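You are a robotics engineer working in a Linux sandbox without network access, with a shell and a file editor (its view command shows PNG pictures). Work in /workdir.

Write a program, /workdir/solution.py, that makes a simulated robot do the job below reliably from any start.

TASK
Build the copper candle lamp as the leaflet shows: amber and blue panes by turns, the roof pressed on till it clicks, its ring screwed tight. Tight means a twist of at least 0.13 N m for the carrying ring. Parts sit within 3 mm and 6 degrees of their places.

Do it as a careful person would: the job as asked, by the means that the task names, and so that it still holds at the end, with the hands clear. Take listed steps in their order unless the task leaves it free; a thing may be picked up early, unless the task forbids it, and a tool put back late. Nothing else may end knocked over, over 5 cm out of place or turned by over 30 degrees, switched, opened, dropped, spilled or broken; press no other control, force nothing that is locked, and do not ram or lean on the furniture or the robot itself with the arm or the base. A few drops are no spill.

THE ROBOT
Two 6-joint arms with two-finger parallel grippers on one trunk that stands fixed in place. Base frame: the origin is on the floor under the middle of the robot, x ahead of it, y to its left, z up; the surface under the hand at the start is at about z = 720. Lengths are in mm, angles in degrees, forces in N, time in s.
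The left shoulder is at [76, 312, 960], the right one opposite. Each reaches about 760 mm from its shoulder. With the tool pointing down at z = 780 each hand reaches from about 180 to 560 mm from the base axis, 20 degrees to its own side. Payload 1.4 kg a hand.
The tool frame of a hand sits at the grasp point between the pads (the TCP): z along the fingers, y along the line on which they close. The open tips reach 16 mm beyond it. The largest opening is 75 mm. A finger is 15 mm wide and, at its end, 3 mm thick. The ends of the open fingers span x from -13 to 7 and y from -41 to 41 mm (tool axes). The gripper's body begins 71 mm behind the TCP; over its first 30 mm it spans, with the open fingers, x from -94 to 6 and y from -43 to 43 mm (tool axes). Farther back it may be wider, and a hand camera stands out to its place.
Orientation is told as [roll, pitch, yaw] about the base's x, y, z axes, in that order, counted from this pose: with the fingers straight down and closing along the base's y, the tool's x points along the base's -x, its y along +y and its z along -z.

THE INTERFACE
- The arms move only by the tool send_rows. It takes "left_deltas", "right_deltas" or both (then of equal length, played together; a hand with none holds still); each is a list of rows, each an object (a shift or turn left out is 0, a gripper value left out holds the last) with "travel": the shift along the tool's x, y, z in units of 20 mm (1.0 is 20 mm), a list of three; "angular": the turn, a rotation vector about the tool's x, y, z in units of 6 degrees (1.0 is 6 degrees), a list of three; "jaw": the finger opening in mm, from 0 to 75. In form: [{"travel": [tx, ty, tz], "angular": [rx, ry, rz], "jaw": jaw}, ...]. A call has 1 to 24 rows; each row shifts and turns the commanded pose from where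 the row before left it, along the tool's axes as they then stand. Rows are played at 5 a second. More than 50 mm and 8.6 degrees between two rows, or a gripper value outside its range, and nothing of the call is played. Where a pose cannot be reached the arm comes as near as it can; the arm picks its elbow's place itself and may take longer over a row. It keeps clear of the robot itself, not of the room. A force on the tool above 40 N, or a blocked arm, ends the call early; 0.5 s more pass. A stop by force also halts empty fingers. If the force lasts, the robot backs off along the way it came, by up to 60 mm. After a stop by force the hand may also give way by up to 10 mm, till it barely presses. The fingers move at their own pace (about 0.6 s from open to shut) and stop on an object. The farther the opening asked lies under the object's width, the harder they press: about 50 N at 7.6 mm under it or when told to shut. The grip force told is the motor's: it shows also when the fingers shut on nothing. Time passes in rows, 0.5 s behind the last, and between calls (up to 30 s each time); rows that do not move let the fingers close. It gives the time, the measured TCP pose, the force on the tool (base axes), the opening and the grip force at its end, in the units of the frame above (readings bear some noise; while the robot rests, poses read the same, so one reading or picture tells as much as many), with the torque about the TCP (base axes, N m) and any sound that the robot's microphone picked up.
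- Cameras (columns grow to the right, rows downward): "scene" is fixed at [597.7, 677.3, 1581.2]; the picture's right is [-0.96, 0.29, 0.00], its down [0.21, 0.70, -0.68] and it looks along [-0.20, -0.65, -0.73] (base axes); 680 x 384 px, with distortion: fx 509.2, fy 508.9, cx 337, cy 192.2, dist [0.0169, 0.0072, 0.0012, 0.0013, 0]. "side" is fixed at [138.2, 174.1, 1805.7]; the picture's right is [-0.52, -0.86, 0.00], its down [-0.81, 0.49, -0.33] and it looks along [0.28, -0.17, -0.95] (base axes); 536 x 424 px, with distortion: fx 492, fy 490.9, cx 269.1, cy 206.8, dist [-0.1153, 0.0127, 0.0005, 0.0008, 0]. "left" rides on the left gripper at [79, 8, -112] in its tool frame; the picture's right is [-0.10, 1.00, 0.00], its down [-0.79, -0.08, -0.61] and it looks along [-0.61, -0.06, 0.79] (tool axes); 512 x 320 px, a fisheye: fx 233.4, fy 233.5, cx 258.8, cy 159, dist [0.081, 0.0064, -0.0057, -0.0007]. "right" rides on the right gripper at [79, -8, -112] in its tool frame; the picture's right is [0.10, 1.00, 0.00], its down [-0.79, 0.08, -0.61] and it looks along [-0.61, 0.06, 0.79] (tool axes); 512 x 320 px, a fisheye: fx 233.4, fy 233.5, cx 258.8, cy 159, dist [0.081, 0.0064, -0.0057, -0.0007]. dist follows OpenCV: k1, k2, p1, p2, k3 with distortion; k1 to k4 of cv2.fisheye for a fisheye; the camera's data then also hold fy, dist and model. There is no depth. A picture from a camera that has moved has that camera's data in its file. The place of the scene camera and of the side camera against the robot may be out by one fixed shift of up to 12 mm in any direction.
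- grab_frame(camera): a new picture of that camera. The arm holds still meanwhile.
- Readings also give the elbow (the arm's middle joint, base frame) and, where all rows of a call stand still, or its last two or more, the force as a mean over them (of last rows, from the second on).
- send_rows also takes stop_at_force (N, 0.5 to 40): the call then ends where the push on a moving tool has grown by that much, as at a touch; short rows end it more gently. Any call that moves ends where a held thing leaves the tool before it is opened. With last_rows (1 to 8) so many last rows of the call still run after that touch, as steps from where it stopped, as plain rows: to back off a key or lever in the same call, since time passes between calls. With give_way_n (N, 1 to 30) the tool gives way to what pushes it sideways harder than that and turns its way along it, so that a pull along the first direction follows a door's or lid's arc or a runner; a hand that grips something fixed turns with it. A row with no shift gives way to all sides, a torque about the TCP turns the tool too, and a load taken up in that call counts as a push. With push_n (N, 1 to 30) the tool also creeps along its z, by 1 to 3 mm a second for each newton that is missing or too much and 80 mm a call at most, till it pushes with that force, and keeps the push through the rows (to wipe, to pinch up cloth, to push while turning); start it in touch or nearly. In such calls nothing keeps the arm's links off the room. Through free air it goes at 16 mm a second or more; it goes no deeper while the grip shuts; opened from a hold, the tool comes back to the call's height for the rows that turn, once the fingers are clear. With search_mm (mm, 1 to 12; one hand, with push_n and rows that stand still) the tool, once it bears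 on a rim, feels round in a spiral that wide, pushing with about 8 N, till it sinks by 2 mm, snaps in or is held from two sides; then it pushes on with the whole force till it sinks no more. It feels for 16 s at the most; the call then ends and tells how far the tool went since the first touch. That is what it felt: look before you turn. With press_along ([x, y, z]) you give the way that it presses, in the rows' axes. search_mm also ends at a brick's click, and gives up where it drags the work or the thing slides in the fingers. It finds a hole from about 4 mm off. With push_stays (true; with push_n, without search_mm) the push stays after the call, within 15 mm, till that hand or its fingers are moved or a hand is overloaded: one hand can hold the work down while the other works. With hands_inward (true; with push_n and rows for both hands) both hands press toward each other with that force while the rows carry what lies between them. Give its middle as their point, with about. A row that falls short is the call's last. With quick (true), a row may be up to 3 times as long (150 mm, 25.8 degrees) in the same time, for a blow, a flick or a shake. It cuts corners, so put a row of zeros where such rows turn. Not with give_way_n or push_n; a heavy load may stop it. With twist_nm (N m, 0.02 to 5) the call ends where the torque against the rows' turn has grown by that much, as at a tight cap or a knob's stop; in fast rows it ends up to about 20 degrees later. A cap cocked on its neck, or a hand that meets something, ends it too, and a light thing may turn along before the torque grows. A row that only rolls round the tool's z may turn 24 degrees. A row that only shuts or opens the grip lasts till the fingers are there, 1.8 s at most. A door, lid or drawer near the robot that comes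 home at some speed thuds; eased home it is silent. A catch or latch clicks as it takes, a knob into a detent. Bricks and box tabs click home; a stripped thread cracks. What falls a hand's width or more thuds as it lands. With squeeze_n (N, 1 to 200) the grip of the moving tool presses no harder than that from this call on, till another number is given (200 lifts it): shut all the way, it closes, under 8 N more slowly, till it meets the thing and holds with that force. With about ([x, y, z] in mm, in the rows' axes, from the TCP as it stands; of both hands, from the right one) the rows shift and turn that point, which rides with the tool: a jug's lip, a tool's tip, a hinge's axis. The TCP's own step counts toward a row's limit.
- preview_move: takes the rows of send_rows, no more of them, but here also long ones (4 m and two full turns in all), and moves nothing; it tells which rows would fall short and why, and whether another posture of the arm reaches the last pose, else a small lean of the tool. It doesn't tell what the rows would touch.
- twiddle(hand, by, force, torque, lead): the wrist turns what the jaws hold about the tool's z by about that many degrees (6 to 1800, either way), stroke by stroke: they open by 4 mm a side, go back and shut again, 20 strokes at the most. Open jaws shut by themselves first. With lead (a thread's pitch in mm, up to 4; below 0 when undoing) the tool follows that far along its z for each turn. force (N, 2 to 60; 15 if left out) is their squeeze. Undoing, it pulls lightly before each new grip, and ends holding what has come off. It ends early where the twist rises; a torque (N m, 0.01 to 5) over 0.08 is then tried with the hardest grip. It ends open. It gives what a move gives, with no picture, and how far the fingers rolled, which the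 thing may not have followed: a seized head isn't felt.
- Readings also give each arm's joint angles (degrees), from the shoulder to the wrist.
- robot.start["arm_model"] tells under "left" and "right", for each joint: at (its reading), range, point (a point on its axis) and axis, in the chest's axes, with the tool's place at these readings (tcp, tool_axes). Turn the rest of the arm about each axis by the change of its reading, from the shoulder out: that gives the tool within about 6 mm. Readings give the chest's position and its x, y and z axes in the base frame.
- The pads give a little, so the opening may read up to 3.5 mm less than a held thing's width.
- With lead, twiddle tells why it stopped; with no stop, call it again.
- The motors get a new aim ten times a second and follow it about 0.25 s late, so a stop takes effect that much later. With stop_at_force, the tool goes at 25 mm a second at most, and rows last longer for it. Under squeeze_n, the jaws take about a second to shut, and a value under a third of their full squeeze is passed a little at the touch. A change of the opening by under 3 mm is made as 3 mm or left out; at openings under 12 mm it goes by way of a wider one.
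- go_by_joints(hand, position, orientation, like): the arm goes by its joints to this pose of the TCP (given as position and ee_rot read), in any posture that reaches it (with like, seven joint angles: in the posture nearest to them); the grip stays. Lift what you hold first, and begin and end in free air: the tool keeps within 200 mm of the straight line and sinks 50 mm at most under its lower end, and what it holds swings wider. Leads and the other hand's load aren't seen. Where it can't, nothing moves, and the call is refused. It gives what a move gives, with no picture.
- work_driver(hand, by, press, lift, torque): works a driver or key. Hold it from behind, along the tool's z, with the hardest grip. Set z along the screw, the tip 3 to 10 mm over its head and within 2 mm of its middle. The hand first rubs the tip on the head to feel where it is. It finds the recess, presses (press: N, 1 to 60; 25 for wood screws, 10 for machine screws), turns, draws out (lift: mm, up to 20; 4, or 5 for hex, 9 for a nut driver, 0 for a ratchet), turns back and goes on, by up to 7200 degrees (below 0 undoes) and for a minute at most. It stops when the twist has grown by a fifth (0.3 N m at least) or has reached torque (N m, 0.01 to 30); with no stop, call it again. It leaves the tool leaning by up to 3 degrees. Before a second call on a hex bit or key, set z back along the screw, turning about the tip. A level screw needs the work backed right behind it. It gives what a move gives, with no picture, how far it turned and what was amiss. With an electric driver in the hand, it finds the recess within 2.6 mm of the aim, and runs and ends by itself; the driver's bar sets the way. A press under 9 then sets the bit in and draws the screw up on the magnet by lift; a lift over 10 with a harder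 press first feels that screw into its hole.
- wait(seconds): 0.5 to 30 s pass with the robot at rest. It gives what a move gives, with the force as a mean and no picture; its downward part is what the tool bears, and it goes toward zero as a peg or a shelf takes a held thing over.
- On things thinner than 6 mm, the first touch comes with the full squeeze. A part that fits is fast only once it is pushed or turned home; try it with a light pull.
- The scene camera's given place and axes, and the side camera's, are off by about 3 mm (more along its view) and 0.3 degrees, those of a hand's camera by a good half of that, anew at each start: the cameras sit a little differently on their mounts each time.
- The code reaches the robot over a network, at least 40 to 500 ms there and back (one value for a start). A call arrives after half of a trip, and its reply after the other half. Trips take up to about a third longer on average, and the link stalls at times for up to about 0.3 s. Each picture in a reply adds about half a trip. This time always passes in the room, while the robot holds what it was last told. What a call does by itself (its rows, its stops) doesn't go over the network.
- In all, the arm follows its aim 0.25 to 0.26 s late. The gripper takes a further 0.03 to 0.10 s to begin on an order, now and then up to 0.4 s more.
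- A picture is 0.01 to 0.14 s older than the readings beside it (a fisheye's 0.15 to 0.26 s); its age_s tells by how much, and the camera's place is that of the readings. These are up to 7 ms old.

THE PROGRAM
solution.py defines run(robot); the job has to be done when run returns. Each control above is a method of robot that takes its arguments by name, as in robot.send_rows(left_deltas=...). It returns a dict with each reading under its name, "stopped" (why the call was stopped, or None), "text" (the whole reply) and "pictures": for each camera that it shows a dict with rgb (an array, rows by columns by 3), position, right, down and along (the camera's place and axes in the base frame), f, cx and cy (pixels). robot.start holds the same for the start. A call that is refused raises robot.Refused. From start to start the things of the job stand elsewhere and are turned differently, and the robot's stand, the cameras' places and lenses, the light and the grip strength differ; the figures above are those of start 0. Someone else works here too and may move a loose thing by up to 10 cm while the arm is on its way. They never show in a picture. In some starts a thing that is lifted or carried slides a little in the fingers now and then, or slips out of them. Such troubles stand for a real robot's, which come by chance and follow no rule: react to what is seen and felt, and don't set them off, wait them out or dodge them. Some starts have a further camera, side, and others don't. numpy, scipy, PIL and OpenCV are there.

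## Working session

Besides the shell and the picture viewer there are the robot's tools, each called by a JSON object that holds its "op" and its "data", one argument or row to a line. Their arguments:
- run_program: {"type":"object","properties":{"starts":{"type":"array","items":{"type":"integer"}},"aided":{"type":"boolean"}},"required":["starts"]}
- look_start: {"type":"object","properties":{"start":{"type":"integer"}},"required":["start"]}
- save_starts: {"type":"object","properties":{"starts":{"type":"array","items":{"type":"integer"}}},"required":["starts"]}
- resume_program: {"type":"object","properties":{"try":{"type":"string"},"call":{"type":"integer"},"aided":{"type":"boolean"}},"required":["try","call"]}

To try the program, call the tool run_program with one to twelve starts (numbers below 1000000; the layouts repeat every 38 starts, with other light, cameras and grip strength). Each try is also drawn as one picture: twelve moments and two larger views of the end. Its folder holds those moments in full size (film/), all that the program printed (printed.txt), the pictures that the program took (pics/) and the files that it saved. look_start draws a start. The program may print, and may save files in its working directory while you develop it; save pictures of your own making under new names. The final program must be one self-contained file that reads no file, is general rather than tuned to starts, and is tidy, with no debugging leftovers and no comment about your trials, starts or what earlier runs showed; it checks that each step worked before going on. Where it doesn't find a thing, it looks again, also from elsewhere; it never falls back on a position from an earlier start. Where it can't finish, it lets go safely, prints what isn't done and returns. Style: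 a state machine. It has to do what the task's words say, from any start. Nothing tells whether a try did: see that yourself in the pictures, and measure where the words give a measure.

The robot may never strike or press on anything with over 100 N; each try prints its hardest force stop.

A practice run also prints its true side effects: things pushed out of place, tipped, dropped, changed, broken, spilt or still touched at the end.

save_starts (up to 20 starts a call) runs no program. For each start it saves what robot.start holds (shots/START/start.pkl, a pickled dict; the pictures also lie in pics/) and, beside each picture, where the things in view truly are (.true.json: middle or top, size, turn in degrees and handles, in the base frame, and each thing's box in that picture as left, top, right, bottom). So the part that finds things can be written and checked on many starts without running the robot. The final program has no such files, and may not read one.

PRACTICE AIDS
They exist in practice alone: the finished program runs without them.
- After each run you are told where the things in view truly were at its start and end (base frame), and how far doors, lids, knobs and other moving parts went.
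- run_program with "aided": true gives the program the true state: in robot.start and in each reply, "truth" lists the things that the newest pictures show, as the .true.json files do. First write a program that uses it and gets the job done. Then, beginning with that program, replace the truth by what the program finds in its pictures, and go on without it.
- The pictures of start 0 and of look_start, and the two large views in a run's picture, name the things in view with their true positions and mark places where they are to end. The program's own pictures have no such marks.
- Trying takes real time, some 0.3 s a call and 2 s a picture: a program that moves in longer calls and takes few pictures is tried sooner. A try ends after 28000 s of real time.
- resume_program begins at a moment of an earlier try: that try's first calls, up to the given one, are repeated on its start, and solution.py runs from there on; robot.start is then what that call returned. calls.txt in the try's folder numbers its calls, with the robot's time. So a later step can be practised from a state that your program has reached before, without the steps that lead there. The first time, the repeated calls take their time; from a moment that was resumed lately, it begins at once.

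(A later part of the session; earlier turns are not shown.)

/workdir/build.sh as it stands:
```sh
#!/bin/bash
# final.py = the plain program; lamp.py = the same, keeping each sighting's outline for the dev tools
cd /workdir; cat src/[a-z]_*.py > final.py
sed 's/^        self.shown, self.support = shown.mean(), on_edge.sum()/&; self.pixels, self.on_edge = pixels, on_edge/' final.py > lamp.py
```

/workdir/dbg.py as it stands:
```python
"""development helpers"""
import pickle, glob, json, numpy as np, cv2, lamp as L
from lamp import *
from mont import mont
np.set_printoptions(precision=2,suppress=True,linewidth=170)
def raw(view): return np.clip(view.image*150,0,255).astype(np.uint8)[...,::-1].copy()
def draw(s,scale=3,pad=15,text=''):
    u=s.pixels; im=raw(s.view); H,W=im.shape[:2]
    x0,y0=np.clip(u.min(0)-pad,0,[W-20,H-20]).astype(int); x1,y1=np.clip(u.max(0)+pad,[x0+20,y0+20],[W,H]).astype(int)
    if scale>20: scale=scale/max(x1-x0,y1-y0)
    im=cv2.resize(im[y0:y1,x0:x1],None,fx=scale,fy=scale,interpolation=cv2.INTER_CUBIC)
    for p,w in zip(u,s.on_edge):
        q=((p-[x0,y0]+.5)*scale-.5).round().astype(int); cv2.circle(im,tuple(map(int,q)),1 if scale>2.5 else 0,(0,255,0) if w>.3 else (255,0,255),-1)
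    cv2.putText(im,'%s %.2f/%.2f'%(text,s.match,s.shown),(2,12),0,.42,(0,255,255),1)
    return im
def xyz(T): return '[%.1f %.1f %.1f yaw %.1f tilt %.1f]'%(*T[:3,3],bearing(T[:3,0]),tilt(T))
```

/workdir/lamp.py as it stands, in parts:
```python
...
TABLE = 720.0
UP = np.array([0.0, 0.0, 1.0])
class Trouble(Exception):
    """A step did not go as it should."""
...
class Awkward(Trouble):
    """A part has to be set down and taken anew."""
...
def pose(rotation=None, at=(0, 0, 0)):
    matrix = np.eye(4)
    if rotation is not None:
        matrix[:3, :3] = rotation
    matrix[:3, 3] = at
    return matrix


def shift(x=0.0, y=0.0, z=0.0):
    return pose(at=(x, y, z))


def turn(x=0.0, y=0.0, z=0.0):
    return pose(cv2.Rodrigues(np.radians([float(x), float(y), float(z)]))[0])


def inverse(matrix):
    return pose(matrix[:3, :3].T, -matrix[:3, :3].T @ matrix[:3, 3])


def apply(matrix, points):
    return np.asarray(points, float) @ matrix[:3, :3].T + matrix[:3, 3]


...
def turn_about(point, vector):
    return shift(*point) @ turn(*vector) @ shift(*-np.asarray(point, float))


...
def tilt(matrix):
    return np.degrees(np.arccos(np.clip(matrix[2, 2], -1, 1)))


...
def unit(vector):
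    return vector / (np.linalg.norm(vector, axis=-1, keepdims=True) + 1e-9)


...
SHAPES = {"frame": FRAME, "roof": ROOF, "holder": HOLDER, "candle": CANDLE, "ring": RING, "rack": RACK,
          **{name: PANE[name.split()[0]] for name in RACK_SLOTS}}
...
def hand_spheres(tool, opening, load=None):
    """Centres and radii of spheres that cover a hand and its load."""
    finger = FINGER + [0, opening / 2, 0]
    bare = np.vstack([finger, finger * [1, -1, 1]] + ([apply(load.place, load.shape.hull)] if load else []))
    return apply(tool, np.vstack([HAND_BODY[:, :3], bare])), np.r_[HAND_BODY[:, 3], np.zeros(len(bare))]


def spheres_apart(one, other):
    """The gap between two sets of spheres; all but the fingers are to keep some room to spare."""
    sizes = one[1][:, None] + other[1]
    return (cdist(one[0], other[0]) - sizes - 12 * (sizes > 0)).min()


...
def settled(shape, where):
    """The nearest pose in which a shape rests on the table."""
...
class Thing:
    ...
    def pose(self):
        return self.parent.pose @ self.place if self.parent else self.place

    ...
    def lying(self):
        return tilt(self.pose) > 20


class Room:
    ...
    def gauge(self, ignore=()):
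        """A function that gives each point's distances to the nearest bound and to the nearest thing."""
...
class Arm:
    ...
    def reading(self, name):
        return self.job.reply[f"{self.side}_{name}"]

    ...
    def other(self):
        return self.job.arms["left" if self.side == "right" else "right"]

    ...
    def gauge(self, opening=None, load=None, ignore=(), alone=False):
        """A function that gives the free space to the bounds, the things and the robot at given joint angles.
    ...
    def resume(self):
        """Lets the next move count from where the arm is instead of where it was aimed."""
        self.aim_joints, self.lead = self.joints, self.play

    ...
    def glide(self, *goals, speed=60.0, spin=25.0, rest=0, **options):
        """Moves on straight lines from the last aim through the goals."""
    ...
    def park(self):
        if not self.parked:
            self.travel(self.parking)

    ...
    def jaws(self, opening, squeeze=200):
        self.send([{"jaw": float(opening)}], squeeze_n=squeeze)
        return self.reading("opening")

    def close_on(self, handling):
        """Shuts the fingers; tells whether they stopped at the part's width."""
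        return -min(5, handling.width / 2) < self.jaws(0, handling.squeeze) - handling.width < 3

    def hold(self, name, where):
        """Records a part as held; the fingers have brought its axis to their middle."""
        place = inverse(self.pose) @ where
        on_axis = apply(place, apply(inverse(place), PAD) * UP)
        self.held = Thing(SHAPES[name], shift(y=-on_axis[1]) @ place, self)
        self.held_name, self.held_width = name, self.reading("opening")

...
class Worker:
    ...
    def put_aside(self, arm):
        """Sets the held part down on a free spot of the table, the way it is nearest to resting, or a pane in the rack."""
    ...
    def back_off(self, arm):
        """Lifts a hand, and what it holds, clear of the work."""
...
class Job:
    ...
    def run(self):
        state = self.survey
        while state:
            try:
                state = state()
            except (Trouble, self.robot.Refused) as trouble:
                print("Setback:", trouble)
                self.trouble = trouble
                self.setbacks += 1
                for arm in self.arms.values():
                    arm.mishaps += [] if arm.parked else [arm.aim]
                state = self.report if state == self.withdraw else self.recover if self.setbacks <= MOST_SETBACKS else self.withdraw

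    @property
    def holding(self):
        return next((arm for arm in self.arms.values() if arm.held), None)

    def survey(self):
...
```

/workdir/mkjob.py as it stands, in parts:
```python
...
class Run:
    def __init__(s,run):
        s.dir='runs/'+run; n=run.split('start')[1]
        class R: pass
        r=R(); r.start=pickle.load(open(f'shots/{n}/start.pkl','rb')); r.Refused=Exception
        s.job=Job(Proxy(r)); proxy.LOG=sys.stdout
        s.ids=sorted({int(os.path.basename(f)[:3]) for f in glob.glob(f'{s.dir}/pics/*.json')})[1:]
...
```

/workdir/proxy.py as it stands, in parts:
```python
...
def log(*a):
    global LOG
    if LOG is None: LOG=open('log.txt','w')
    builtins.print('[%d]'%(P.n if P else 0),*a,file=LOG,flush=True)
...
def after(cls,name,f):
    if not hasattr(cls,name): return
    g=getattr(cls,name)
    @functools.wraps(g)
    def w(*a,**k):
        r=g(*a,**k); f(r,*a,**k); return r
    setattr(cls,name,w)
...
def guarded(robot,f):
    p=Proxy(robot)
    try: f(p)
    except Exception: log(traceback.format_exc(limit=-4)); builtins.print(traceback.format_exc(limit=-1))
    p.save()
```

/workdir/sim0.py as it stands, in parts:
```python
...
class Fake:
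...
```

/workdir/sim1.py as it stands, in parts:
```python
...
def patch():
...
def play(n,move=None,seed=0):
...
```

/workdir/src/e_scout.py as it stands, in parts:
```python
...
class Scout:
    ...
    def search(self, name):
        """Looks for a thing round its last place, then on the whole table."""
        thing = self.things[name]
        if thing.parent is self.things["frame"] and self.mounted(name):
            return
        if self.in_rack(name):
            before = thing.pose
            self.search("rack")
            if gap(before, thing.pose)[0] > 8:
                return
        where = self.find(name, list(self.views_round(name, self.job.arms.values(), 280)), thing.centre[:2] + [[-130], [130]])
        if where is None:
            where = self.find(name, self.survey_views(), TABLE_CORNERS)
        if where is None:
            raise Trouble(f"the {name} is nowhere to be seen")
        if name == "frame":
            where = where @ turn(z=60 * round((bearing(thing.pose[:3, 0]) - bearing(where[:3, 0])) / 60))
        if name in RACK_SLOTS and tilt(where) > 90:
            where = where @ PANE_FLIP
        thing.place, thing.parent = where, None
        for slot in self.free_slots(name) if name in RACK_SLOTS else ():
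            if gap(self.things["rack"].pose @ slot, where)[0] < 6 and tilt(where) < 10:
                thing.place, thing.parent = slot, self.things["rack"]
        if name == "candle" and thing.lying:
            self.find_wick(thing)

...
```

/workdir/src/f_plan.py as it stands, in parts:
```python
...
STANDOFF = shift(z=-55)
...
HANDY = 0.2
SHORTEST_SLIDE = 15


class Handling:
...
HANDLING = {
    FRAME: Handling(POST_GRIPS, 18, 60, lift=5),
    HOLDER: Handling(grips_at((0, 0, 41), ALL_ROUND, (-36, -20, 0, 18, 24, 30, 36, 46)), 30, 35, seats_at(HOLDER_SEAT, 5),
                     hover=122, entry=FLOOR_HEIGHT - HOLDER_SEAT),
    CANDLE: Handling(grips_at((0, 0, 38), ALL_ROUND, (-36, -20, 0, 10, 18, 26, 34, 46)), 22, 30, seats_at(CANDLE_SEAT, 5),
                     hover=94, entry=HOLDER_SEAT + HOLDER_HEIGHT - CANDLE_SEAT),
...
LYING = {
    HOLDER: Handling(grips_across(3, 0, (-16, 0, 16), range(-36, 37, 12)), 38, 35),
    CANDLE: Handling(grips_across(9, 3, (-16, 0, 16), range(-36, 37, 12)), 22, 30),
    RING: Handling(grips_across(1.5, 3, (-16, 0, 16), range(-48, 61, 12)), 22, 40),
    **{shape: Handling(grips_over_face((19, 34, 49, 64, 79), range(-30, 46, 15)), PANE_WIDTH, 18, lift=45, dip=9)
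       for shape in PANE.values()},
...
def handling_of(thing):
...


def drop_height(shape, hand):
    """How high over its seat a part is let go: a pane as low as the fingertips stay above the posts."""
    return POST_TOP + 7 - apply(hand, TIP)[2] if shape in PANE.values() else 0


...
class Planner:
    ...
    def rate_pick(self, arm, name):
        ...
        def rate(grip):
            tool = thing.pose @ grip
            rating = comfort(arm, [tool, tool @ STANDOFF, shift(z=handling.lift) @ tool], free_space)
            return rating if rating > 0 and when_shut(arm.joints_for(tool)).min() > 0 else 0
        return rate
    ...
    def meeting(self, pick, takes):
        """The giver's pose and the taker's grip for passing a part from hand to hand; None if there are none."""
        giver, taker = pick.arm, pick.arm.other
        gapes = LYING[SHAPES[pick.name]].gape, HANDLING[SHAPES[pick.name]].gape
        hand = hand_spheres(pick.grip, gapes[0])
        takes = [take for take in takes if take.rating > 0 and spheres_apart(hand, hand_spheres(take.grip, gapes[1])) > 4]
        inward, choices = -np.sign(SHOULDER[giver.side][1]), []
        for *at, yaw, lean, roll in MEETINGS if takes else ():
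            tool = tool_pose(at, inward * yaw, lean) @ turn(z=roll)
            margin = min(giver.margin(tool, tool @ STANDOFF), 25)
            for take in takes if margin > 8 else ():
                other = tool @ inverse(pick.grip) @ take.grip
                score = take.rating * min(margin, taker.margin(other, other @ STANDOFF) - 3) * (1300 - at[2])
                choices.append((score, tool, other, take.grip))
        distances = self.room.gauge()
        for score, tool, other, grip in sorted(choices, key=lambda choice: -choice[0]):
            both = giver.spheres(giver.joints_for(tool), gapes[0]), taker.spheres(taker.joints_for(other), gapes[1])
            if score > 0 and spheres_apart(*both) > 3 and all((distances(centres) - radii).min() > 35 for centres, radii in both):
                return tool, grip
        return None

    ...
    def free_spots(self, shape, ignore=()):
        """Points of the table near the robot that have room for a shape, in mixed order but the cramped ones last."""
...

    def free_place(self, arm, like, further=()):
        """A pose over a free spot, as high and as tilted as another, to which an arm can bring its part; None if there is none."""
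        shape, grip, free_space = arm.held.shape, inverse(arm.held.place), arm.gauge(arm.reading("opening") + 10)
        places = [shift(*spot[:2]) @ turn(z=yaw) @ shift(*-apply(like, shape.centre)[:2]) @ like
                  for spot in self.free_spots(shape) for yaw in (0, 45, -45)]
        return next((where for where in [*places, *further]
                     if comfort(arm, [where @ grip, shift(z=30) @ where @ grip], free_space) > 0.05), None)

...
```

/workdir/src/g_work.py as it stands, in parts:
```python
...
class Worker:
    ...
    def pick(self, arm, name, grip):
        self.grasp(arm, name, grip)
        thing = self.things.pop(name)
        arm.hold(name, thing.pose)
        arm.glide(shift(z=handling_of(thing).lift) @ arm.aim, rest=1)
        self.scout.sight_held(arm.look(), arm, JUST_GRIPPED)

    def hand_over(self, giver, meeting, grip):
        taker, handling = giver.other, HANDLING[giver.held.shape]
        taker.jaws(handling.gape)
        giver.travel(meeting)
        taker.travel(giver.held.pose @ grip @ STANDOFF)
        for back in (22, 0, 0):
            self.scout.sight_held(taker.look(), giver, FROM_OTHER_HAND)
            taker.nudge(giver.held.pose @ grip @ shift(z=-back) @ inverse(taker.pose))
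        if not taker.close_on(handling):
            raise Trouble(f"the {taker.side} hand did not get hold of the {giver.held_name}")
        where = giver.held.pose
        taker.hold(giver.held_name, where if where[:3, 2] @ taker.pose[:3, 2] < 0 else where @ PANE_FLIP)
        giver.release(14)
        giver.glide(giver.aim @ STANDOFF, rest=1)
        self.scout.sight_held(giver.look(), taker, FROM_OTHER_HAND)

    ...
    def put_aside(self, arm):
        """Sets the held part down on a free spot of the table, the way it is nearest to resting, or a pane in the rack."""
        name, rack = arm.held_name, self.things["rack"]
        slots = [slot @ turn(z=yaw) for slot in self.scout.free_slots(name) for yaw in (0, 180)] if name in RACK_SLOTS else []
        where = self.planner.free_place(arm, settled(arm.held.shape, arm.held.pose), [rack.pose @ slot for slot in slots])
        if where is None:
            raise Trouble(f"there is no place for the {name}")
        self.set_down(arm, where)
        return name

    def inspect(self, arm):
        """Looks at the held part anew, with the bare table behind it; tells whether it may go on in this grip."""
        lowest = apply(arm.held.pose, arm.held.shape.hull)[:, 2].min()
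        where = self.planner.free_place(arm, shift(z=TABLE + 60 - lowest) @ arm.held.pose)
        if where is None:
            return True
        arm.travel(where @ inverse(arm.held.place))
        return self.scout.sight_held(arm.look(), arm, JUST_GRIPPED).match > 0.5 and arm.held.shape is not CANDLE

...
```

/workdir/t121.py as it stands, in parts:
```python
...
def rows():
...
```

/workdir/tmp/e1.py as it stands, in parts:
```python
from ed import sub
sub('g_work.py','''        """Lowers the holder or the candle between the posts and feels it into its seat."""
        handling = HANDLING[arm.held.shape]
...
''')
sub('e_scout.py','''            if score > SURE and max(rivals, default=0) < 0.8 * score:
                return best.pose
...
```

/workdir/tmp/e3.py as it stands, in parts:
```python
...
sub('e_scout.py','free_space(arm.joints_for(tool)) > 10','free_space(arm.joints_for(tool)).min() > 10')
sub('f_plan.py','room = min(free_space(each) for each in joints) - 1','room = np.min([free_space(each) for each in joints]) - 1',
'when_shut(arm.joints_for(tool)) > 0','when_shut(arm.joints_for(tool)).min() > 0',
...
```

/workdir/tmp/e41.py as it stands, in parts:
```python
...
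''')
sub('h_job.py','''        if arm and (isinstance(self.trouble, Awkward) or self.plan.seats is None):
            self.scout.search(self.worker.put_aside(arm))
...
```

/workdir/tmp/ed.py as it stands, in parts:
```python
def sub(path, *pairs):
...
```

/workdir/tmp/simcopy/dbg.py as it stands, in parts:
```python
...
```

```bash
cd /workdir/tmp && cat > e76.py <<'E'
from ed import sub
sub('f_plan.py',
'''def drop_height(shape, hand):''',
'''def way_up(thing):
    """The moves (base frame) that lift a thing; a pane that leans is first set upright, lest it jam in a slot."""
    lift = shift(z=handling_of(thing).lift)
    if thing.lying or not thing.askew:
        return [lift]
    upright = turn_about(apply(thing.pose, 8 * UP), tilt(thing.pose) * unit(np.cross(thing.pose[:3, 2], UP)))
    return [upright, lift @ upright]


def drop_height(shape, hand):''',
'''        thing = self.things[name]
        handling = handling_of(thing)
        free_space, when_shut''',
'''        thing = self.things[name]
        handling, moves = handling_of(thing), way_up(thing)
        free_space, when_shut''',
'''[tool, tool @ STANDOFF, shift(z=handling.lift) @ tool], free_space)
            return rating if''',
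'''[tool, tool @ STANDOFF, *(move @ tool for move in moves)], free_space)
            return rating if''',
'''        gapes = LYING[SHAPES[pick.name]].gape, HANDLING[SHAPES[pick.name]].gape
        hand = hand_spheres(pick.grip, gapes[0])
        takes = [take for take in takes if take.rating > 0 and spheres_apart(hand, hand_spheres(take.grip, gapes[1])) > 4]
''',
'''        lying = LYING[SHAPES[pick.name]]
        gapes, needed = (lying.gape, HANDLING[SHAPES[pick.name]].gape), FINGER_ROOM + lying.dip
        hand = hand_spheres(pick.grip, gapes[0])
        takes = [take for take in takes if take.rating > 0 and spheres_apart(hand, hand_spheres(take.grip, gapes[1])) > needed]
''',
'''SHORTEST_SLIDE = 15
''','''SHORTEST_SLIDE = 15
FINGER_ROOM = 12
''',
'''    def free_place(self, arm, like, further=()):
        """A pose over a free spot, as high and as tilted as another, to which an arm can bring its part; None if there is none."""
        shape, grip, free_space = arm.held.shape, inverse(arm.held.place), arm.gauge(arm.reading("opening") + 10)
        places = [shift(*spot[:2]) @ turn(z=yaw) @ shift(*-apply(like, shape.centre)[:2]) @ like
                  for spot in self.free_spots(shape) for yaw in (0, 45, -45)]
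''',
'''    def free_place(self, arm, likes, further=()):
        """A pose over a free spot, as high and as tilted as one of some others, to which an arm can bring its part, or None."""
        shape, grip, free_space = arm.held.shape, inverse(arm.held.place), arm.gauge(arm.reading("opening") + 10)
        places = [shift(*spot[:2]) @ turn(z=yaw) @ shift(*-apply(like, shape.centre)[:2]) @ like
                  for like in likes for spot in self.free_spots(shape) for yaw in (0, 45, -45)]
''')
sub('g_work.py',
'''        arm.hold(name, thing.pose)
        arm.glide(shift(z=handling_of(thing).lift) @ arm.aim, rest=1)
''','''        arm.hold(name, thing.pose)
        for goal in [move @ arm.aim for move in way_up(thing)]:
            arm.glide(goal, rest=1)
''',
'''        if not taker.close_on(handling):
            raise Trouble(f"the {taker.side} hand did not''',
'''        if not taker.close_on(handling):
            taker.jaws(handling.gape)
            taker.glide(taker.aim @ STANDOFF, rest=1)
            raise Awkward(f"the {taker.side} hand did not''',
'''        """Sets the held part down on a free spot of the table, the way it is nearest to resting, or a pane in the rack."""
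        name, rack = arm.held_name, self.things["rack"]
''','''        """Sets the held part down on the table, with the hand turned as it is or pointing down, or else a pane in the rack."""
        name, rack = arm.held_name, self.things["rack"]
        arm.other.park()
        rests = [settled(arm.held.shape, tool @ arm.held.place) for tool in (arm.pose, arm.parking)]
''',
'''self.planner.free_place(arm, settled(arm.held.shape, arm.held.pose), [rack''','''self.planner.free_place(arm, rests, [rack''',
'''self.planner.free_place(arm, shift(z=TABLE + 60 - lowest) @ arm.held.pose)''','''self.planner.free_place(arm, [shift(z=TABLE + 60 - lowest) @ arm.held.pose])''')
sub('e_scout.py','''< 6 and tilt(where) < 10:''','''< 6 and tilt(where) < 5:''')
E
cat ed.py; python e76.py && cd .. && ./build.sh && echo "071_start187/snap_built129.pkl 3" > resume.txt; grep -n "free_place" /workdir/*.py | grep -v "^/workdir/\(final\|lamp\).py"
```

```text
def sub(path, *pairs):
    s=open('/workdir/src/'+path).read()
    for a,b in zip(pairs[::2],pairs[1::2]):
        assert s.count(a)==1,(path,s.count(a),a)
        s=s.replace(a,b)
    open('/workdir/src/'+path,'w').write(s)
```

```bash
cd /workdir/tmp && python - <<'E'
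from ed import sub
sub('h_job.py','''        for arm in self.arms.values():
            self.worker.back_off(arm)
            if arm.held:
                self.worker.put_aside(arm)
            arm.park()
        return self.report
''','''        for arm in self.arms.values():
            self.worker.back_off(arm)
        if self.holding:
            self.worker.put_aside(self.holding)
        for arm in self.arms.values():
            arm.park()
        return self.report
''')
E
cd .. && ./build.sh && sed -n 1,30p lamp.py >/dev/null && python -c "import lamp"
```

```text
(no output)
```

{"op": "resume_program", "data": {
  "try": "071_start187",
  "call": 129,
  "aided": true
}}

```text
start 187: the program ran to its end; ended at 385 s after 133 calls; force stops 0; side effects: none; picture: runs/076_start187/film.png
truly, at the start (base frame, mm): copper frame middle [457.0, -40.0, 780.0], turned -164.0 degrees; candle holder middle [302.0, -92.0, 743.0], turned -65.0 degrees; short candle middle [323.0, 156.0, 750.0], turned -102.0 degrees; amber pane middle [416.0, 198.0, 777.0], turned -79.0 degrees; blue pane middle [432.0, 114.0, 777.0], turned -79.0 degrees; amber pane middle [481.0, 123.0, 777.0], turned -79.0 degrees; blue pane middle [465.0, 208.0, 777.0], turned -79.0 degrees; amber pane middle [514.0, 217.0, 777.0], turned -79.0 degrees; blue pane middle [530.0, 132.0, 777.0], turned -79.0 degrees; copper roof middle [491.0, -369.0, 765.0], turned -80.0 degrees; carrying ring middle [353.0, -282.0, 728.0], turned 166.0 degrees; button peg middle [390.0, 440.0, 748.0], turned 180.0 degrees; button peg middle [440.0, 440.0, 748.0], turned 180.0 degrees; cedar rail middle [495.0, 440.0, 801.0], turned -90.0 degrees; drilled stile middle [340.0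, 700.0, 738.0], turned -90.0 degrees; rail rack middle [475.0, 440.0, 733.0], turned -90.0 degrees
truly, at the end (base frame, mm): copper frame middle [326.0, 7.0, 780.0], turned -137.0 degrees; candle holder middle [326.0, 7.0, 756.0], turned 6.0 degrees; short candle middle [325.0, 7.0, 791.0], turned -98.0 degrees; amber pane middle [379.0, 20.0, 789.0], turned -77.0 degrees; blue pane middle [432.0, 114.0, 777.0], turned -79.0 degrees; amber pane middle [289.0, 47.0, 789.0], turned -137.0 degrees; blue pane middle [465.0, 208.0, 777.0], turned -79.0 degrees; amber pane middle [310.0, -44.0, 789.0], turned 163.0 degrees; blue pane middle [530.0, 132.0, 777.0], turned -79.0 degrees; copper roof middle [491.0, -369.0, 765.0], turned -80.0 degrees; carrying ring middle [353.0, -282.0, 728.0], turned 166.0 degrees; button peg middle [390.0, 440.0, 748.0], turned 180.0 degrees; cedar rail middle [495.0, 440.0, 801.0], turned -90.0 degrees; button peg middle [440.0, 440.0, 748.0], turned 180.0 degrees; rail rack middle [475.0, 440.0, 733.0], turned -90.0 degrees; cedar rail middle [555.0, 440.0, 801.0], turned -90.0 degrees
```

```bash
cd /workdir && grep -E "STATE|Setback|amber pane 2|STOP" runs/076_start187/log.txt | cut -c1-200 | head -40
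```

```text
[129] STATE recover ['amber pane 1'] none t=0
[140] cand amber pane 2 3 [(0.6, 0.89, 485, 117, 8), (0.51, 0.48, 488, 116, 2), (0.48, 0.6, 487, 117, 0)]
[142] cand amber pane 2 4 [(0.62, 0.82, 487, 101, 170), (0.56, 0.69, 483, 112, 3), (0.49, 0.6, 487, 117, 0)]
[142] STATE choose ['amber pane 1'] none t=216
[142] STATE pick ['amber pane 1'] amber pane 2 left 0.40 meet=False spot=None t=216
[145]   see amber pane 2 0.87/0.83 [486.8 119.7 732.5 yaw -169.7 tilt 9.2] 
[147]   see amber pane 2 0.88/0.74 [485.1 118.0 735.1 yaw -170.4 tilt 9.1] 
[149]   see amber pane 2 0.90/0.71 [484.6 118.0 734.2 yaw -170.4 tilt 9.1] 
[151]   see amber pane 2 0.89/0.67 [484.8 117.8 734.0 yaw -170.8 tilt 9.1] 
[153]   see amber pane 2 0.90/0.67 [484.8 117.9 734.1 yaw -170.6 tilt 9.2] 
[157]   see held amber pane 2 0.94/0.81 ('grip', array([ 4.9,  0.2, 44.1]), 'tilt 0.6') 
[157] STATE put_in ['amber pane 1'] amber pane 2 left 0.40 meet=False spot=None t=237
[159]   see held amber pane 2 0.96/0.82 ('grip', array([ 5.9,  0.4, 44.3]), 'tilt 0.8') 
[161]   see held amber pane 2 0.96/0.82 ('grip', array([ 5.9,  0.4, 44.3]), 'tilt 0.3') 
[163]   see held amber pane 2 0.94/0.82 ('grip', array([ 5.9,  0.4, 44.3]), 'tilt 0.3') 
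[165]   see held amber pane 2 0.95/0.82 ('grip', array([ 5.9,  0.4, 44.3]), 'tilt 0.2') 
[167]   see held amber pane 2 0.92/0.82 ('grip', array([ 5.9,  0.4, 44.3]), 'tilt 0.2') 
[169]   see held amber pane 2 0.84/0.82 ('grip', array([ 5.9,  0.4, 44.3]), 'tilt 0.2') 
[174] STATE choose ['amber pane 1'] amber pane 2 left 0.40 meet=False spot=None t=257
[174] STATE pick ['amber pane 1'] amber pane 3 left 0.44 meet=False spot=None t=257
[186] STATE put_in ['amber pane 1'] amber pane 3 left 0.44 meet=False spot=None t=272
[199] STATE choose ['amber pane 1'] amber pane 3 left 0.44 meet=False spot=None t=289
[199] STATE pick ['amber pane 1'] amber pane 1 left 0.44 meet=False spot=None t=289
[208]   STOP stopped in row 9 (left hand): the held thing left the tool; the commanded pose is now the measured one
[208] Setback: the amber pane 1 has slipped out of the fingers
[208] STATE recover ['amber pane 1'] amber pane 1 left 0.44 meet=False spot=None t=302
[219] STATE choose ['amber pane 1'] amber pane 1 left 0.44 meet=False spot=None t=322
[219] STATE pick ['amber pane 1'] amber pane 1 left 0.05 meet=False spot=None t=322
[232] STATE put_in ['amber pane 1'] amber pane 1 left 0.05 meet=False spot=None t=340
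[258] STATE withdraw ['blue pane 1'] amber pane 1 left 0.05 meet=False spot=None t=377
[262] STATE report ['blue pane 1'] amber pane 1 left 0.05 meet=False spot=None t=385
```

```bash
cd /workdir; echo "071_start191/snap_built270.pkl 1" > resume.txt
```

```text
(no output)
```

{"op": "resume_program", "data": {
  "try": "071_start191",
  "call": 270,
  "aided": true
}}

```text
start 191: the program ran to its end; ended at 507 s after 85 calls; force stops 0; side effects: none; picture: runs/077_start191/film.png
truly, at the start (base frame, mm): copper frame middle [446.0, -5.0, 780.0], turned -18.0 degrees; candle holder middle [446.0, -338.0, 743.0], turned -13.0 degrees; short candle middle [363.0, 208.0, 750.0], turned 115.0 degrees; amber pane middle [507.0, 241.0, 777.0], turned -88.0 degrees; blue pane middle [510.0, 155.0, 777.0], turned -88.0 degrees; amber pane middle [560.0, 157.0, 777.0], turned -88.0 degrees; blue pane middle [557.0, 243.0, 777.0], turned -88.0 degrees; amber pane middle [607.0, 245.0, 777.0], turned -88.0 degrees; blue pane middle [610.0, 159.0, 777.0], turned -88.0 degrees; copper roof middle [575.0, -230.0, 765.0], turned -90.0 degrees; carrying ring middle [449.0, -144.0, 728.0], turned 162.0 degrees; button peg middle [440.0, 490.0, 748.0], turned 180.0 degrees; button peg middle [490.0, 490.0, 748.0], turned 180.0 degrees; cedar rail middle [545.0, 490.0, 801.0], turned -90.0 degrees; rail rack middle [525.0, 490.0, 733.0], turned -90.0 degrees; drilled stile middle [390.0, 750.0, 738.0], turned -90.0 degrees
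truly, at the end (base frame, mm): copper frame middle [446.0, -5.0, 780.0], turned -18.0 degrees; candle holder middle [445.0, -5.0, 756.0], turned 0.0 degrees; short candle middle [445.0, -5.0, 791.0], turned 90.0 degrees; amber pane middle [482.0, -45.0, 789.0], turned -138.0 degrees; blue pane middle [409.0, 35.0, 789.0], turned -138.0 degrees; amber pane middle [393.0, -16.0, 789.0], turned -78.0 degrees; blue pane middle [429.0, -56.0, 789.0], turned -18.0 degrees; amber pane middle [462.0, 47.0, 789.0], turned 162.0 degrees; blue pane middle [498.0, 7.0, 789.0], turned -78.0 degrees; copper roof middle [575.0, -230.0, 765.0], turned -90.0 degrees; carrying ring middle [449.0, -144.0, 728.0], turned 162.0 degrees; button peg middle [440.0, 490.0, 748.0], turned 180.0 degrees; button peg middle [490.0, 490.0, 748.0], turned 180.0 degrees; cedar rail middle [545.0, 490.0, 801.0], turned -90.0 degrees; rail rack middle [525.0, 490.0, 733.0], turned -90.0 degrees; cedar rail middle [605.0, 490.0, 801.0], turned -90.0 degrees
```

```bash
cd /workdir && cut -c1-170 runs/077_start191/log.txt | grep -v "see frame" | head -70
```

```text
[270] STATE recover ['blue pane 2'] none t=0
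[272]   jaws left 25 -> 25.7 N 0.1
[274]   jaws right 51 -> 50.6 N 0.0
[281] cand blue pane 2 3 [(0.68, 0.87, 650, 270, 90), (0.31, 0.34, 549, 257, 0), (0.27, 0.37, 599, 260, 0)]
[281] STATE choose ['blue pane 2'] none t=401
[281] STATE pick ['blue pane 2'] blue pane 2 left 0.23 meet=True spot=None t=401
[282]   jaws left 66 -> 65.8 N 0.1
[284]   see blue pane 2 0.92/0.85 [553.3 257.4 743.4 yaw 2.5 tilt 90.2] 
[286]   see blue pane 2 0.90/0.97 [552.0 257.4 744.0 yaw -14.5 tilt 91.0] 
[288]   see blue pane 2 0.91/0.98 [552.2 257.6 742.7 yaw -51.5 tilt 91.0] 
[290]   see blue pane 2 0.93/0.99 [552.1 256.9 743.1 yaw -53.2 tilt 91.0] 
[292]   see blue pane 2 0.94/1.00 [552.3 257.1 742.6 yaw -51.4 tilt 90.9] 
[294]   see blue pane 2 0.94/1.00 [552.3 257.1 742.6 yaw -49.5 tilt 91.0] 
[296]   see blue pane 2 0.93/0.99 [552.6 257.3 742.7 yaw -50.7 tilt 90.9] 
[298]   jaws left 0 -> 51.9 N 16.0
[300]   see held blue pane 2 0.90/0.76 ('grip', array([ 7.9, -1.1, 13.2]), 'tilt 91.4') 
[300] STATE hand_over ['blue pane 2'] blue pane 2 left 0.23 meet=True spot=None t=424
[301]   jaws right 66 -> 65.8 N 0.0
[305]   see held blue pane 2 0.90/0.77 ('grip', array([11.5, -1.3, 19.2]), 'tilt 79.4') 
[307]   see held blue pane 2 0.83/0.79 ('grip', array([11.7,  0.4, 19.2]), 'tilt 79.1') 
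[309]   see held blue pane 2 0.79/0.82 ('grip', array([12.3,  0.5, 18.8]), 'tilt 79.1') 
[311]   jaws right 0 -> 52.4 N 14.7
[312]   jaws left 66 -> 66.0 N 0.0
[314]   see held blue pane 2 0.89/0.76 ('grip', array([21.4,  0.2, 42.1]), 'tilt 80.1') 
[314] STATE put_in ['blue pane 2'] blue pane 2 left 0.23 meet=True spot=None t=447
[318]   see held blue pane 2 0.68/0.84 ('grip', array([17. , -0.2, 39.6]), 'tilt 2.8') 
[318]   rel [-43.0 -21.2 138.5 yaw -150.1 tilt 2.8] F [-3.3, -2.1, -2.6] lag [-2.9  1.8 -0. ] true [-18. -42.] z135.0 t2 ft0
[320]   see held blue pane 2 0.70/0.84 ('grip', array([17. , -0.2, 39.5]), 'tilt 0.2') 
[320]   rel [-45.5 -24.5 123.0 yaw -150.0 tilt 0.3] F [-3.1, -1.7, 0.0] lag [-1.2  2.2  0.7] true [-18. -45.] z120.0 t1 ft0
[322]   see held blue pane 2 0.69/0.84 ('grip', array([17. , -0.2, 39.5]), 'tilt 0.0') 
[322]   rel [-45.4 -24.8 123.2 yaw -150.3 tilt 0.1] F [-2.4, -1.6, -1.4] lag [-1.6  2.9 -0.4] true [-18. -45.] z120.0 t1 ft0
[324]   see held blue pane 2 0.72/0.84 ('grip', array([16.5, -0.1, 39.3]), 'tilt 0.4') 
[324]   rel [-46.7 -26.0 123.7 yaw -150.5 tilt 0.3] F [-3.2, -1.3, -1.0] lag [-1.5  2.8 -1.1] true [-17. -47.] z120.0 t1 ft0
[326]   see held blue pane 2 0.73/0.84 ('grip', array([18.3, -0.1, 39.5]), 'tilt 2.9') 
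[326]   rel [-45.7 -25.6 122.0 yaw -149.9 tilt 2.9] F [0.8, 0.2, 11.1] lag [0.1 4.4 6.6] true [-17. -45.] z120.0 t3 ft0
[328]   see held blue pane 2 0.71/0.83 ('grip', array([18.3, -0.1, 39.5]), 'tilt 3.8') 
[328]   rel [-49.1 -28.3 141.8 yaw -149.9 tilt 3.8] F [-2.5, -1.8, -1.1] lag [-0.1  3.7 -0.5] true [-17. -48.] z139.0 t5 ft0
[330]   see held blue pane 2 0.70/0.85 ('grip', array([18.3, -0.1, 39.5]), 'tilt 0.6') 
[330]   rel [-48.2 -28.5 120.2 yaw -150.0 tilt 0.5] F [3.6, 2.4, -0.5] lag [-1.  -0.4 -2.3] true [-18. -49.] z118.0 t2 ft0
[332]   see held blue pane 2 0.71/0.82 ('grip', array([18.3, -0.1, 39.5]), 'tilt 0.3') 
[332]   rel [-45.5 -28.0 124.2 yaw -149.7 tilt 0.3] F [-1.2, -0.4, -1.4] lag [ 0.1 -0.  -1.7] true [-16. -47.] z122.0 t1 ft0
[334]   see held blue pane 2 0.68/0.83 ('grip', array([18.3, -0.1, 39.5]), 'tilt 0.0') 
[334]   rel [-45.7 -27.3 124.7 yaw -150.3 tilt 0.1] F [1.4, 1.0, 0.5] lag [ 0.6  0.  -1.5] true [-16. -47.] z122.0 t1 ft0
[336]   see held blue pane 2 0.71/0.83 ('grip', array([20.4,  0.3, 38.3]), 'tilt 2.7') 
[336]   rel [-46.9 -26.4 121.8 yaw -150.8 tilt 2.7] F [1.1, 0.1, 8.4] lag [0.9 2.4 5.3] true [-17. -46.] z120.0 t3 ft0
[338]   see held blue pane 2 0.67/0.80 ('grip', array([20.4,  0.3, 38.3]), 'tilt 3.4') 
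[338]   rel [-50.8 -25.7 142.4 yaw -150.5 tilt 3.5] F [0.1, -0.2, -1.7] lag [-0.7  1.  -1.8] true [-20. -48.] z140.0 t4 ft0
[340]   see held blue pane 2 0.68/0.79 ('grip', array([20.4,  0.3, 38.3]), 'tilt 0.4') 
[340]   rel [-49.4 -28.9 121.6 yaw -150.3 tilt 0.4] F [3.6, 1.2, -0.6] lag [-1.1 -0.6 -1.8] true [-18. -51.] z119.0 t1 ft0
[342]   see held blue pane 2 0.64/0.79 ('grip', array([20.4,  0.3, 38.3]), 'tilt 0.2') 
[342]   rel [-47.3 -27.9 123.6 yaw -150.4 tilt 0.3] F [-1.9, -0.5, -1.7] lag [-0.3 -0.6 -1.8] true [-17. -49.] z122.0 t1 ft0
[344]   see held blue pane 2 0.61/0.81 ('grip', array([20.4,  0.3, 38.3]), 'tilt 0.3') 
[344]   rel [-48.4 -28.0 113.9 yaw -150.1 tilt 0.4] F [0.7, 0.5, -0.1] lag [-0.3 -1.3 -1.3] true [-18. -50.] z112.0 t1 ft0
[346]   see held blue pane 2 0.60/0.79 ('grip', array([20.4,  0.3, 38.3]), 'tilt 0.3') 
[346]   rel [-47.9 -28.0 106.8 yaw -150.2 tilt 0.3] F [-0.7, -0.2, 0.4] lag [-0.9 -1.1  0.2] true [-18. -50.] z105.0 t1 ft0
[349]   jaws right 63 -> 62.5 N 0.1
[351] STATE withdraw ['roof'] blue pane 2 left 0.23 meet=True spot=None t=500
[352]   jaws left 75 -> 75.0 N 0.1
[353]   jaws right 74 -> 74.6 N 0.1
[355] STATE report ['roof'] blue pane 2 left 0.23 meet=True spot=None t=507
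[355] Not done: the roof is not put in; the ring is not put in; the ring is not screwed tight
```

```bash
cd /workdir; (python sim1.py $(seq 0 2 37) > tmp/s1a.txt 2>&1 &  python sim1.py $(seq 1 2 37) > tmp/s1b.txt 2>&1; wait) ; cat tmp/s1a.txt tmp/s1b.txt | grep -c "lamp is built"; cat tmp/s1a.txt tmp/s1b.txt | grep -E "Setback|Not done|Error" | cut -c1-300; cat tmp/s1a.txt tmp/s1b.txt | grep -oE "^[0-9]+ | rg[LR][0-9.]+\*?| MOVE:rg[^ ]*" | tr '\n' ' '
```

```text
38
24  hrR0.49 ceL0.80 SLIDE:feR0.40 a2L0.40 a1L0.45 a3L0.45 b1L0.45 b2L0.45 b3L0.45 rfR1.00 !pressL10 rgR0.65* !Setback: the left arm can't reach along its line !The lamp is built. strokes 13 rows 1970 24s
0   MOVE:rgR0.20  rgR0.65* 2   rgR0.46* 4   MOVE:rgR0.22  rgR0.63* 6   MOVE:rgR0.21  rgR0.67* 8   rgR0.40* 10   rgR0.63* 12   MOVE:rgR0.18  rgR0.61* 14   rgR0.66* 16   rgR0.15* 18   rgR0.42* 20   MOVE:rgR0.11  rgR0.67* 22   rgR0.66* 24   rgR0.65* 26   rgR0.63* 28   rgR0.44* 30   rgR0.67* 32   rgL0.25* 34   rgR0.46* 36   rgR0.67* 1   rgR0.64* 3   rgR0.63* 5   rgR0.66* 7   rgR0.53* 9   rgR0.09* 11   rgR0.54* 13   rgR0.67* 15   rgR0.54* 17   rgR0.66* 19   rgR0.67* 21   rgR0.60* 23   rgR0.66* 25   rgR0.63* 27   rgR0.56* 29   rgR0.60* 31   rgR0.79 33   rgR0.61* 35   rgR0.62* 37   rgR0.60* 
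```

```bash
cd /workdir && for f in runs/0[3-7]*/log.txt; do awk -v f=$f '/STATE/{s=$3; c=$1} /held thing left/{match($0,/row [0-9]+/); r=substr($0,RSTART,RLENGTH); p=$1} /slipped out/{print substr(f,6,13),s,c,$1,r,$4,$5; r=""}' $f; done | grep -v "^033" | column -c 200 | head -40; grep -h "slipped" runs/0[4-7]*/printed.txt | awk '{print $3,($4=="pane"?"pane":"")}' | sort | uniq -c
```

```text
      6 amber pane
      5 blue pane
      2 holder 
      1 roof bash: column: command not found
```

```bash
cd /workdir && cat > tmp/t24.py <<'E'
import sys; sys.path.insert(0,'/workdir')
from sim1 import *
import traceback
patch()
g=Trouble.__init__
def w(s,*a): builtins.print([ (f.name,f.lineno) for f in traceback.extract_stack()[-6:-1]]); Exception.__init__(s,*a)
Trouble.__init__=w
L.FINGER_ROOM=int(sys.argv[1])
play(24)
E
python tmp/t24.py 12 & python tmp/t24.py 4; wait;  for f in runs/0[3-7]*/log.txt; do awk -v f=$f '/STATE/{s=$3; c=$1} /held thing left/{match($0,/row [0-9]+/); r=substr($0,RSTART,RLENGTH); p=$1} /slipped out/{print substr(f,6,12),s,$1,r,$4; r=""}' $f; done | grep -v "^033" | tr '\n' ';'
```

```text
[('put_in', 2185), ('fit_ring', 2066), ('turn_ring', 47), ('turn_ring', 2095), ('glide', 918)]
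24  hrR0.49 ceL0.80 SLIDE:feR0.40 a2L0.40 a1L0.45 a3L0.45 b1L0.45 b2L0.45 b3L0.45 rfR1.00 !pressL10 rgR0.65* !Setback: the left arm can't reach along its line !The lamp is built. strokes 13 rows 1970 24s
[('put_in', 2185), ('fit_ring', 2066), ('turn_ring', 47), ('turn_ring', 2095), ('glide', 918)]
24  hrR0.49 ceL0.80 SLIDE:feR0.40 a2L0.40 a1L0.45 a3L0.45 b1L0.45 b2L0.45 b3L0.45 rfR1.00 !pressL10 rgR0.65* !Setback: the left arm can't reach along its line !The lamp is built. strokes 13 rows 1970 25s
030_start1/l recover [402] row 12 blue;031_start11/ pick [196] row 6 amber;031_start16/ move_part [332] row 4 ring;031_start6/l move_part [300] row 4 ring;035_start55/ move_part [57] row 4 holder;038_start62/ put_in [396] row 7 roof;038_start64/ pick [211] row 6 amber;039_start64/ hand_over [244] row 5 amber;040_start69/ pick [244] row 6 amber;040_start70/ pick [420] row 4 ring;040_start70/ pick [439] row 4 ring;040_start73/ pick [290] row 5 blue;040_start73/ pick [383] row 4 ring;040_start75/ put_in [324] row 6 roof;040_start93/ move_part [57] row 1 holder;040_start93/ pick [92] row 4 holder;040_start93/ pick [322] row 8 amber;044_start82/ pick [259] row 4 blue;046_start105 pick [207] row 6 amber;046_start106 pick [217] row 9 amber;046_start106 pick [237] row 5 amber;047_start106 pick [250] row 5 amber;051_start107 put_in [424] row 7 roof;076_start187 pick [208] row 9 amber;
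```

```bash
cd /workdir && cat dev_full.py && cat > dev_drop.py <<'E'
"""development only: lets parts go early in a lift, to practise the recoveries"""
import sys; sys.path.insert(0,'/workdir')
from proxy import *
PANES, OTHERS = 0.6, 0.25
def main(p):
    rng=np.random.default_rng(int(abs(p.start['left_position'][0])*10)+int(time.time())%1000); todo={}; done=set()
    hold=Arm.hold
    def dhold(arm,name,where):
        hold(arm,name,where); todo.clear()
        if name not in done and rng.random()<(PANES if 'pane' in name else OTHERS):
            todo['rows']=int(rng.integers(1,8) if 'pane' in name else rng.integers(1,7))
        done.add(name)
    Arm.hold=dhold
    send=Arm.send
    def dsend(arm,rows,headings=(),**o):
        if arm.held and todo and not o:
            k=todo['rows']
            if len(rows)>k:
                todo.clear(); rows=[dict(r) for r in rows[:k+2]]; rows[k]['jaw']=min(arm.reading('opening')+5,75)
                log('DROP',arm.held_name,k)
                send(arm,rows,headings[:len(rows)+1]); arm.resume(); arm.jaws(max(arm.held_width-30,0),18)
                return None
            todo['rows']-=len(rows)
        return send(arm,rows,headings,**o)
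    Arm.send=dsend
    after(Scout,'search',lambda r,s,name: log('FOUND',name,xyz(s.things[name].pose),'parent',s.things[name].parent is not None))
    job=Job(p); job.run()
    builtins.print('drops',sum('DROP' in l for l in open('log.txt')),open('log.txt').read().split('\n')[-2][:80])
def run(robot): guarded(robot,main)
E
cp dev_drop.py solution.py
```

```text
import sys; sys.path.insert(0,'/workdir')
from proxy import *
def run(robot): guarded(robot,lambda p: Job(p).run())
```

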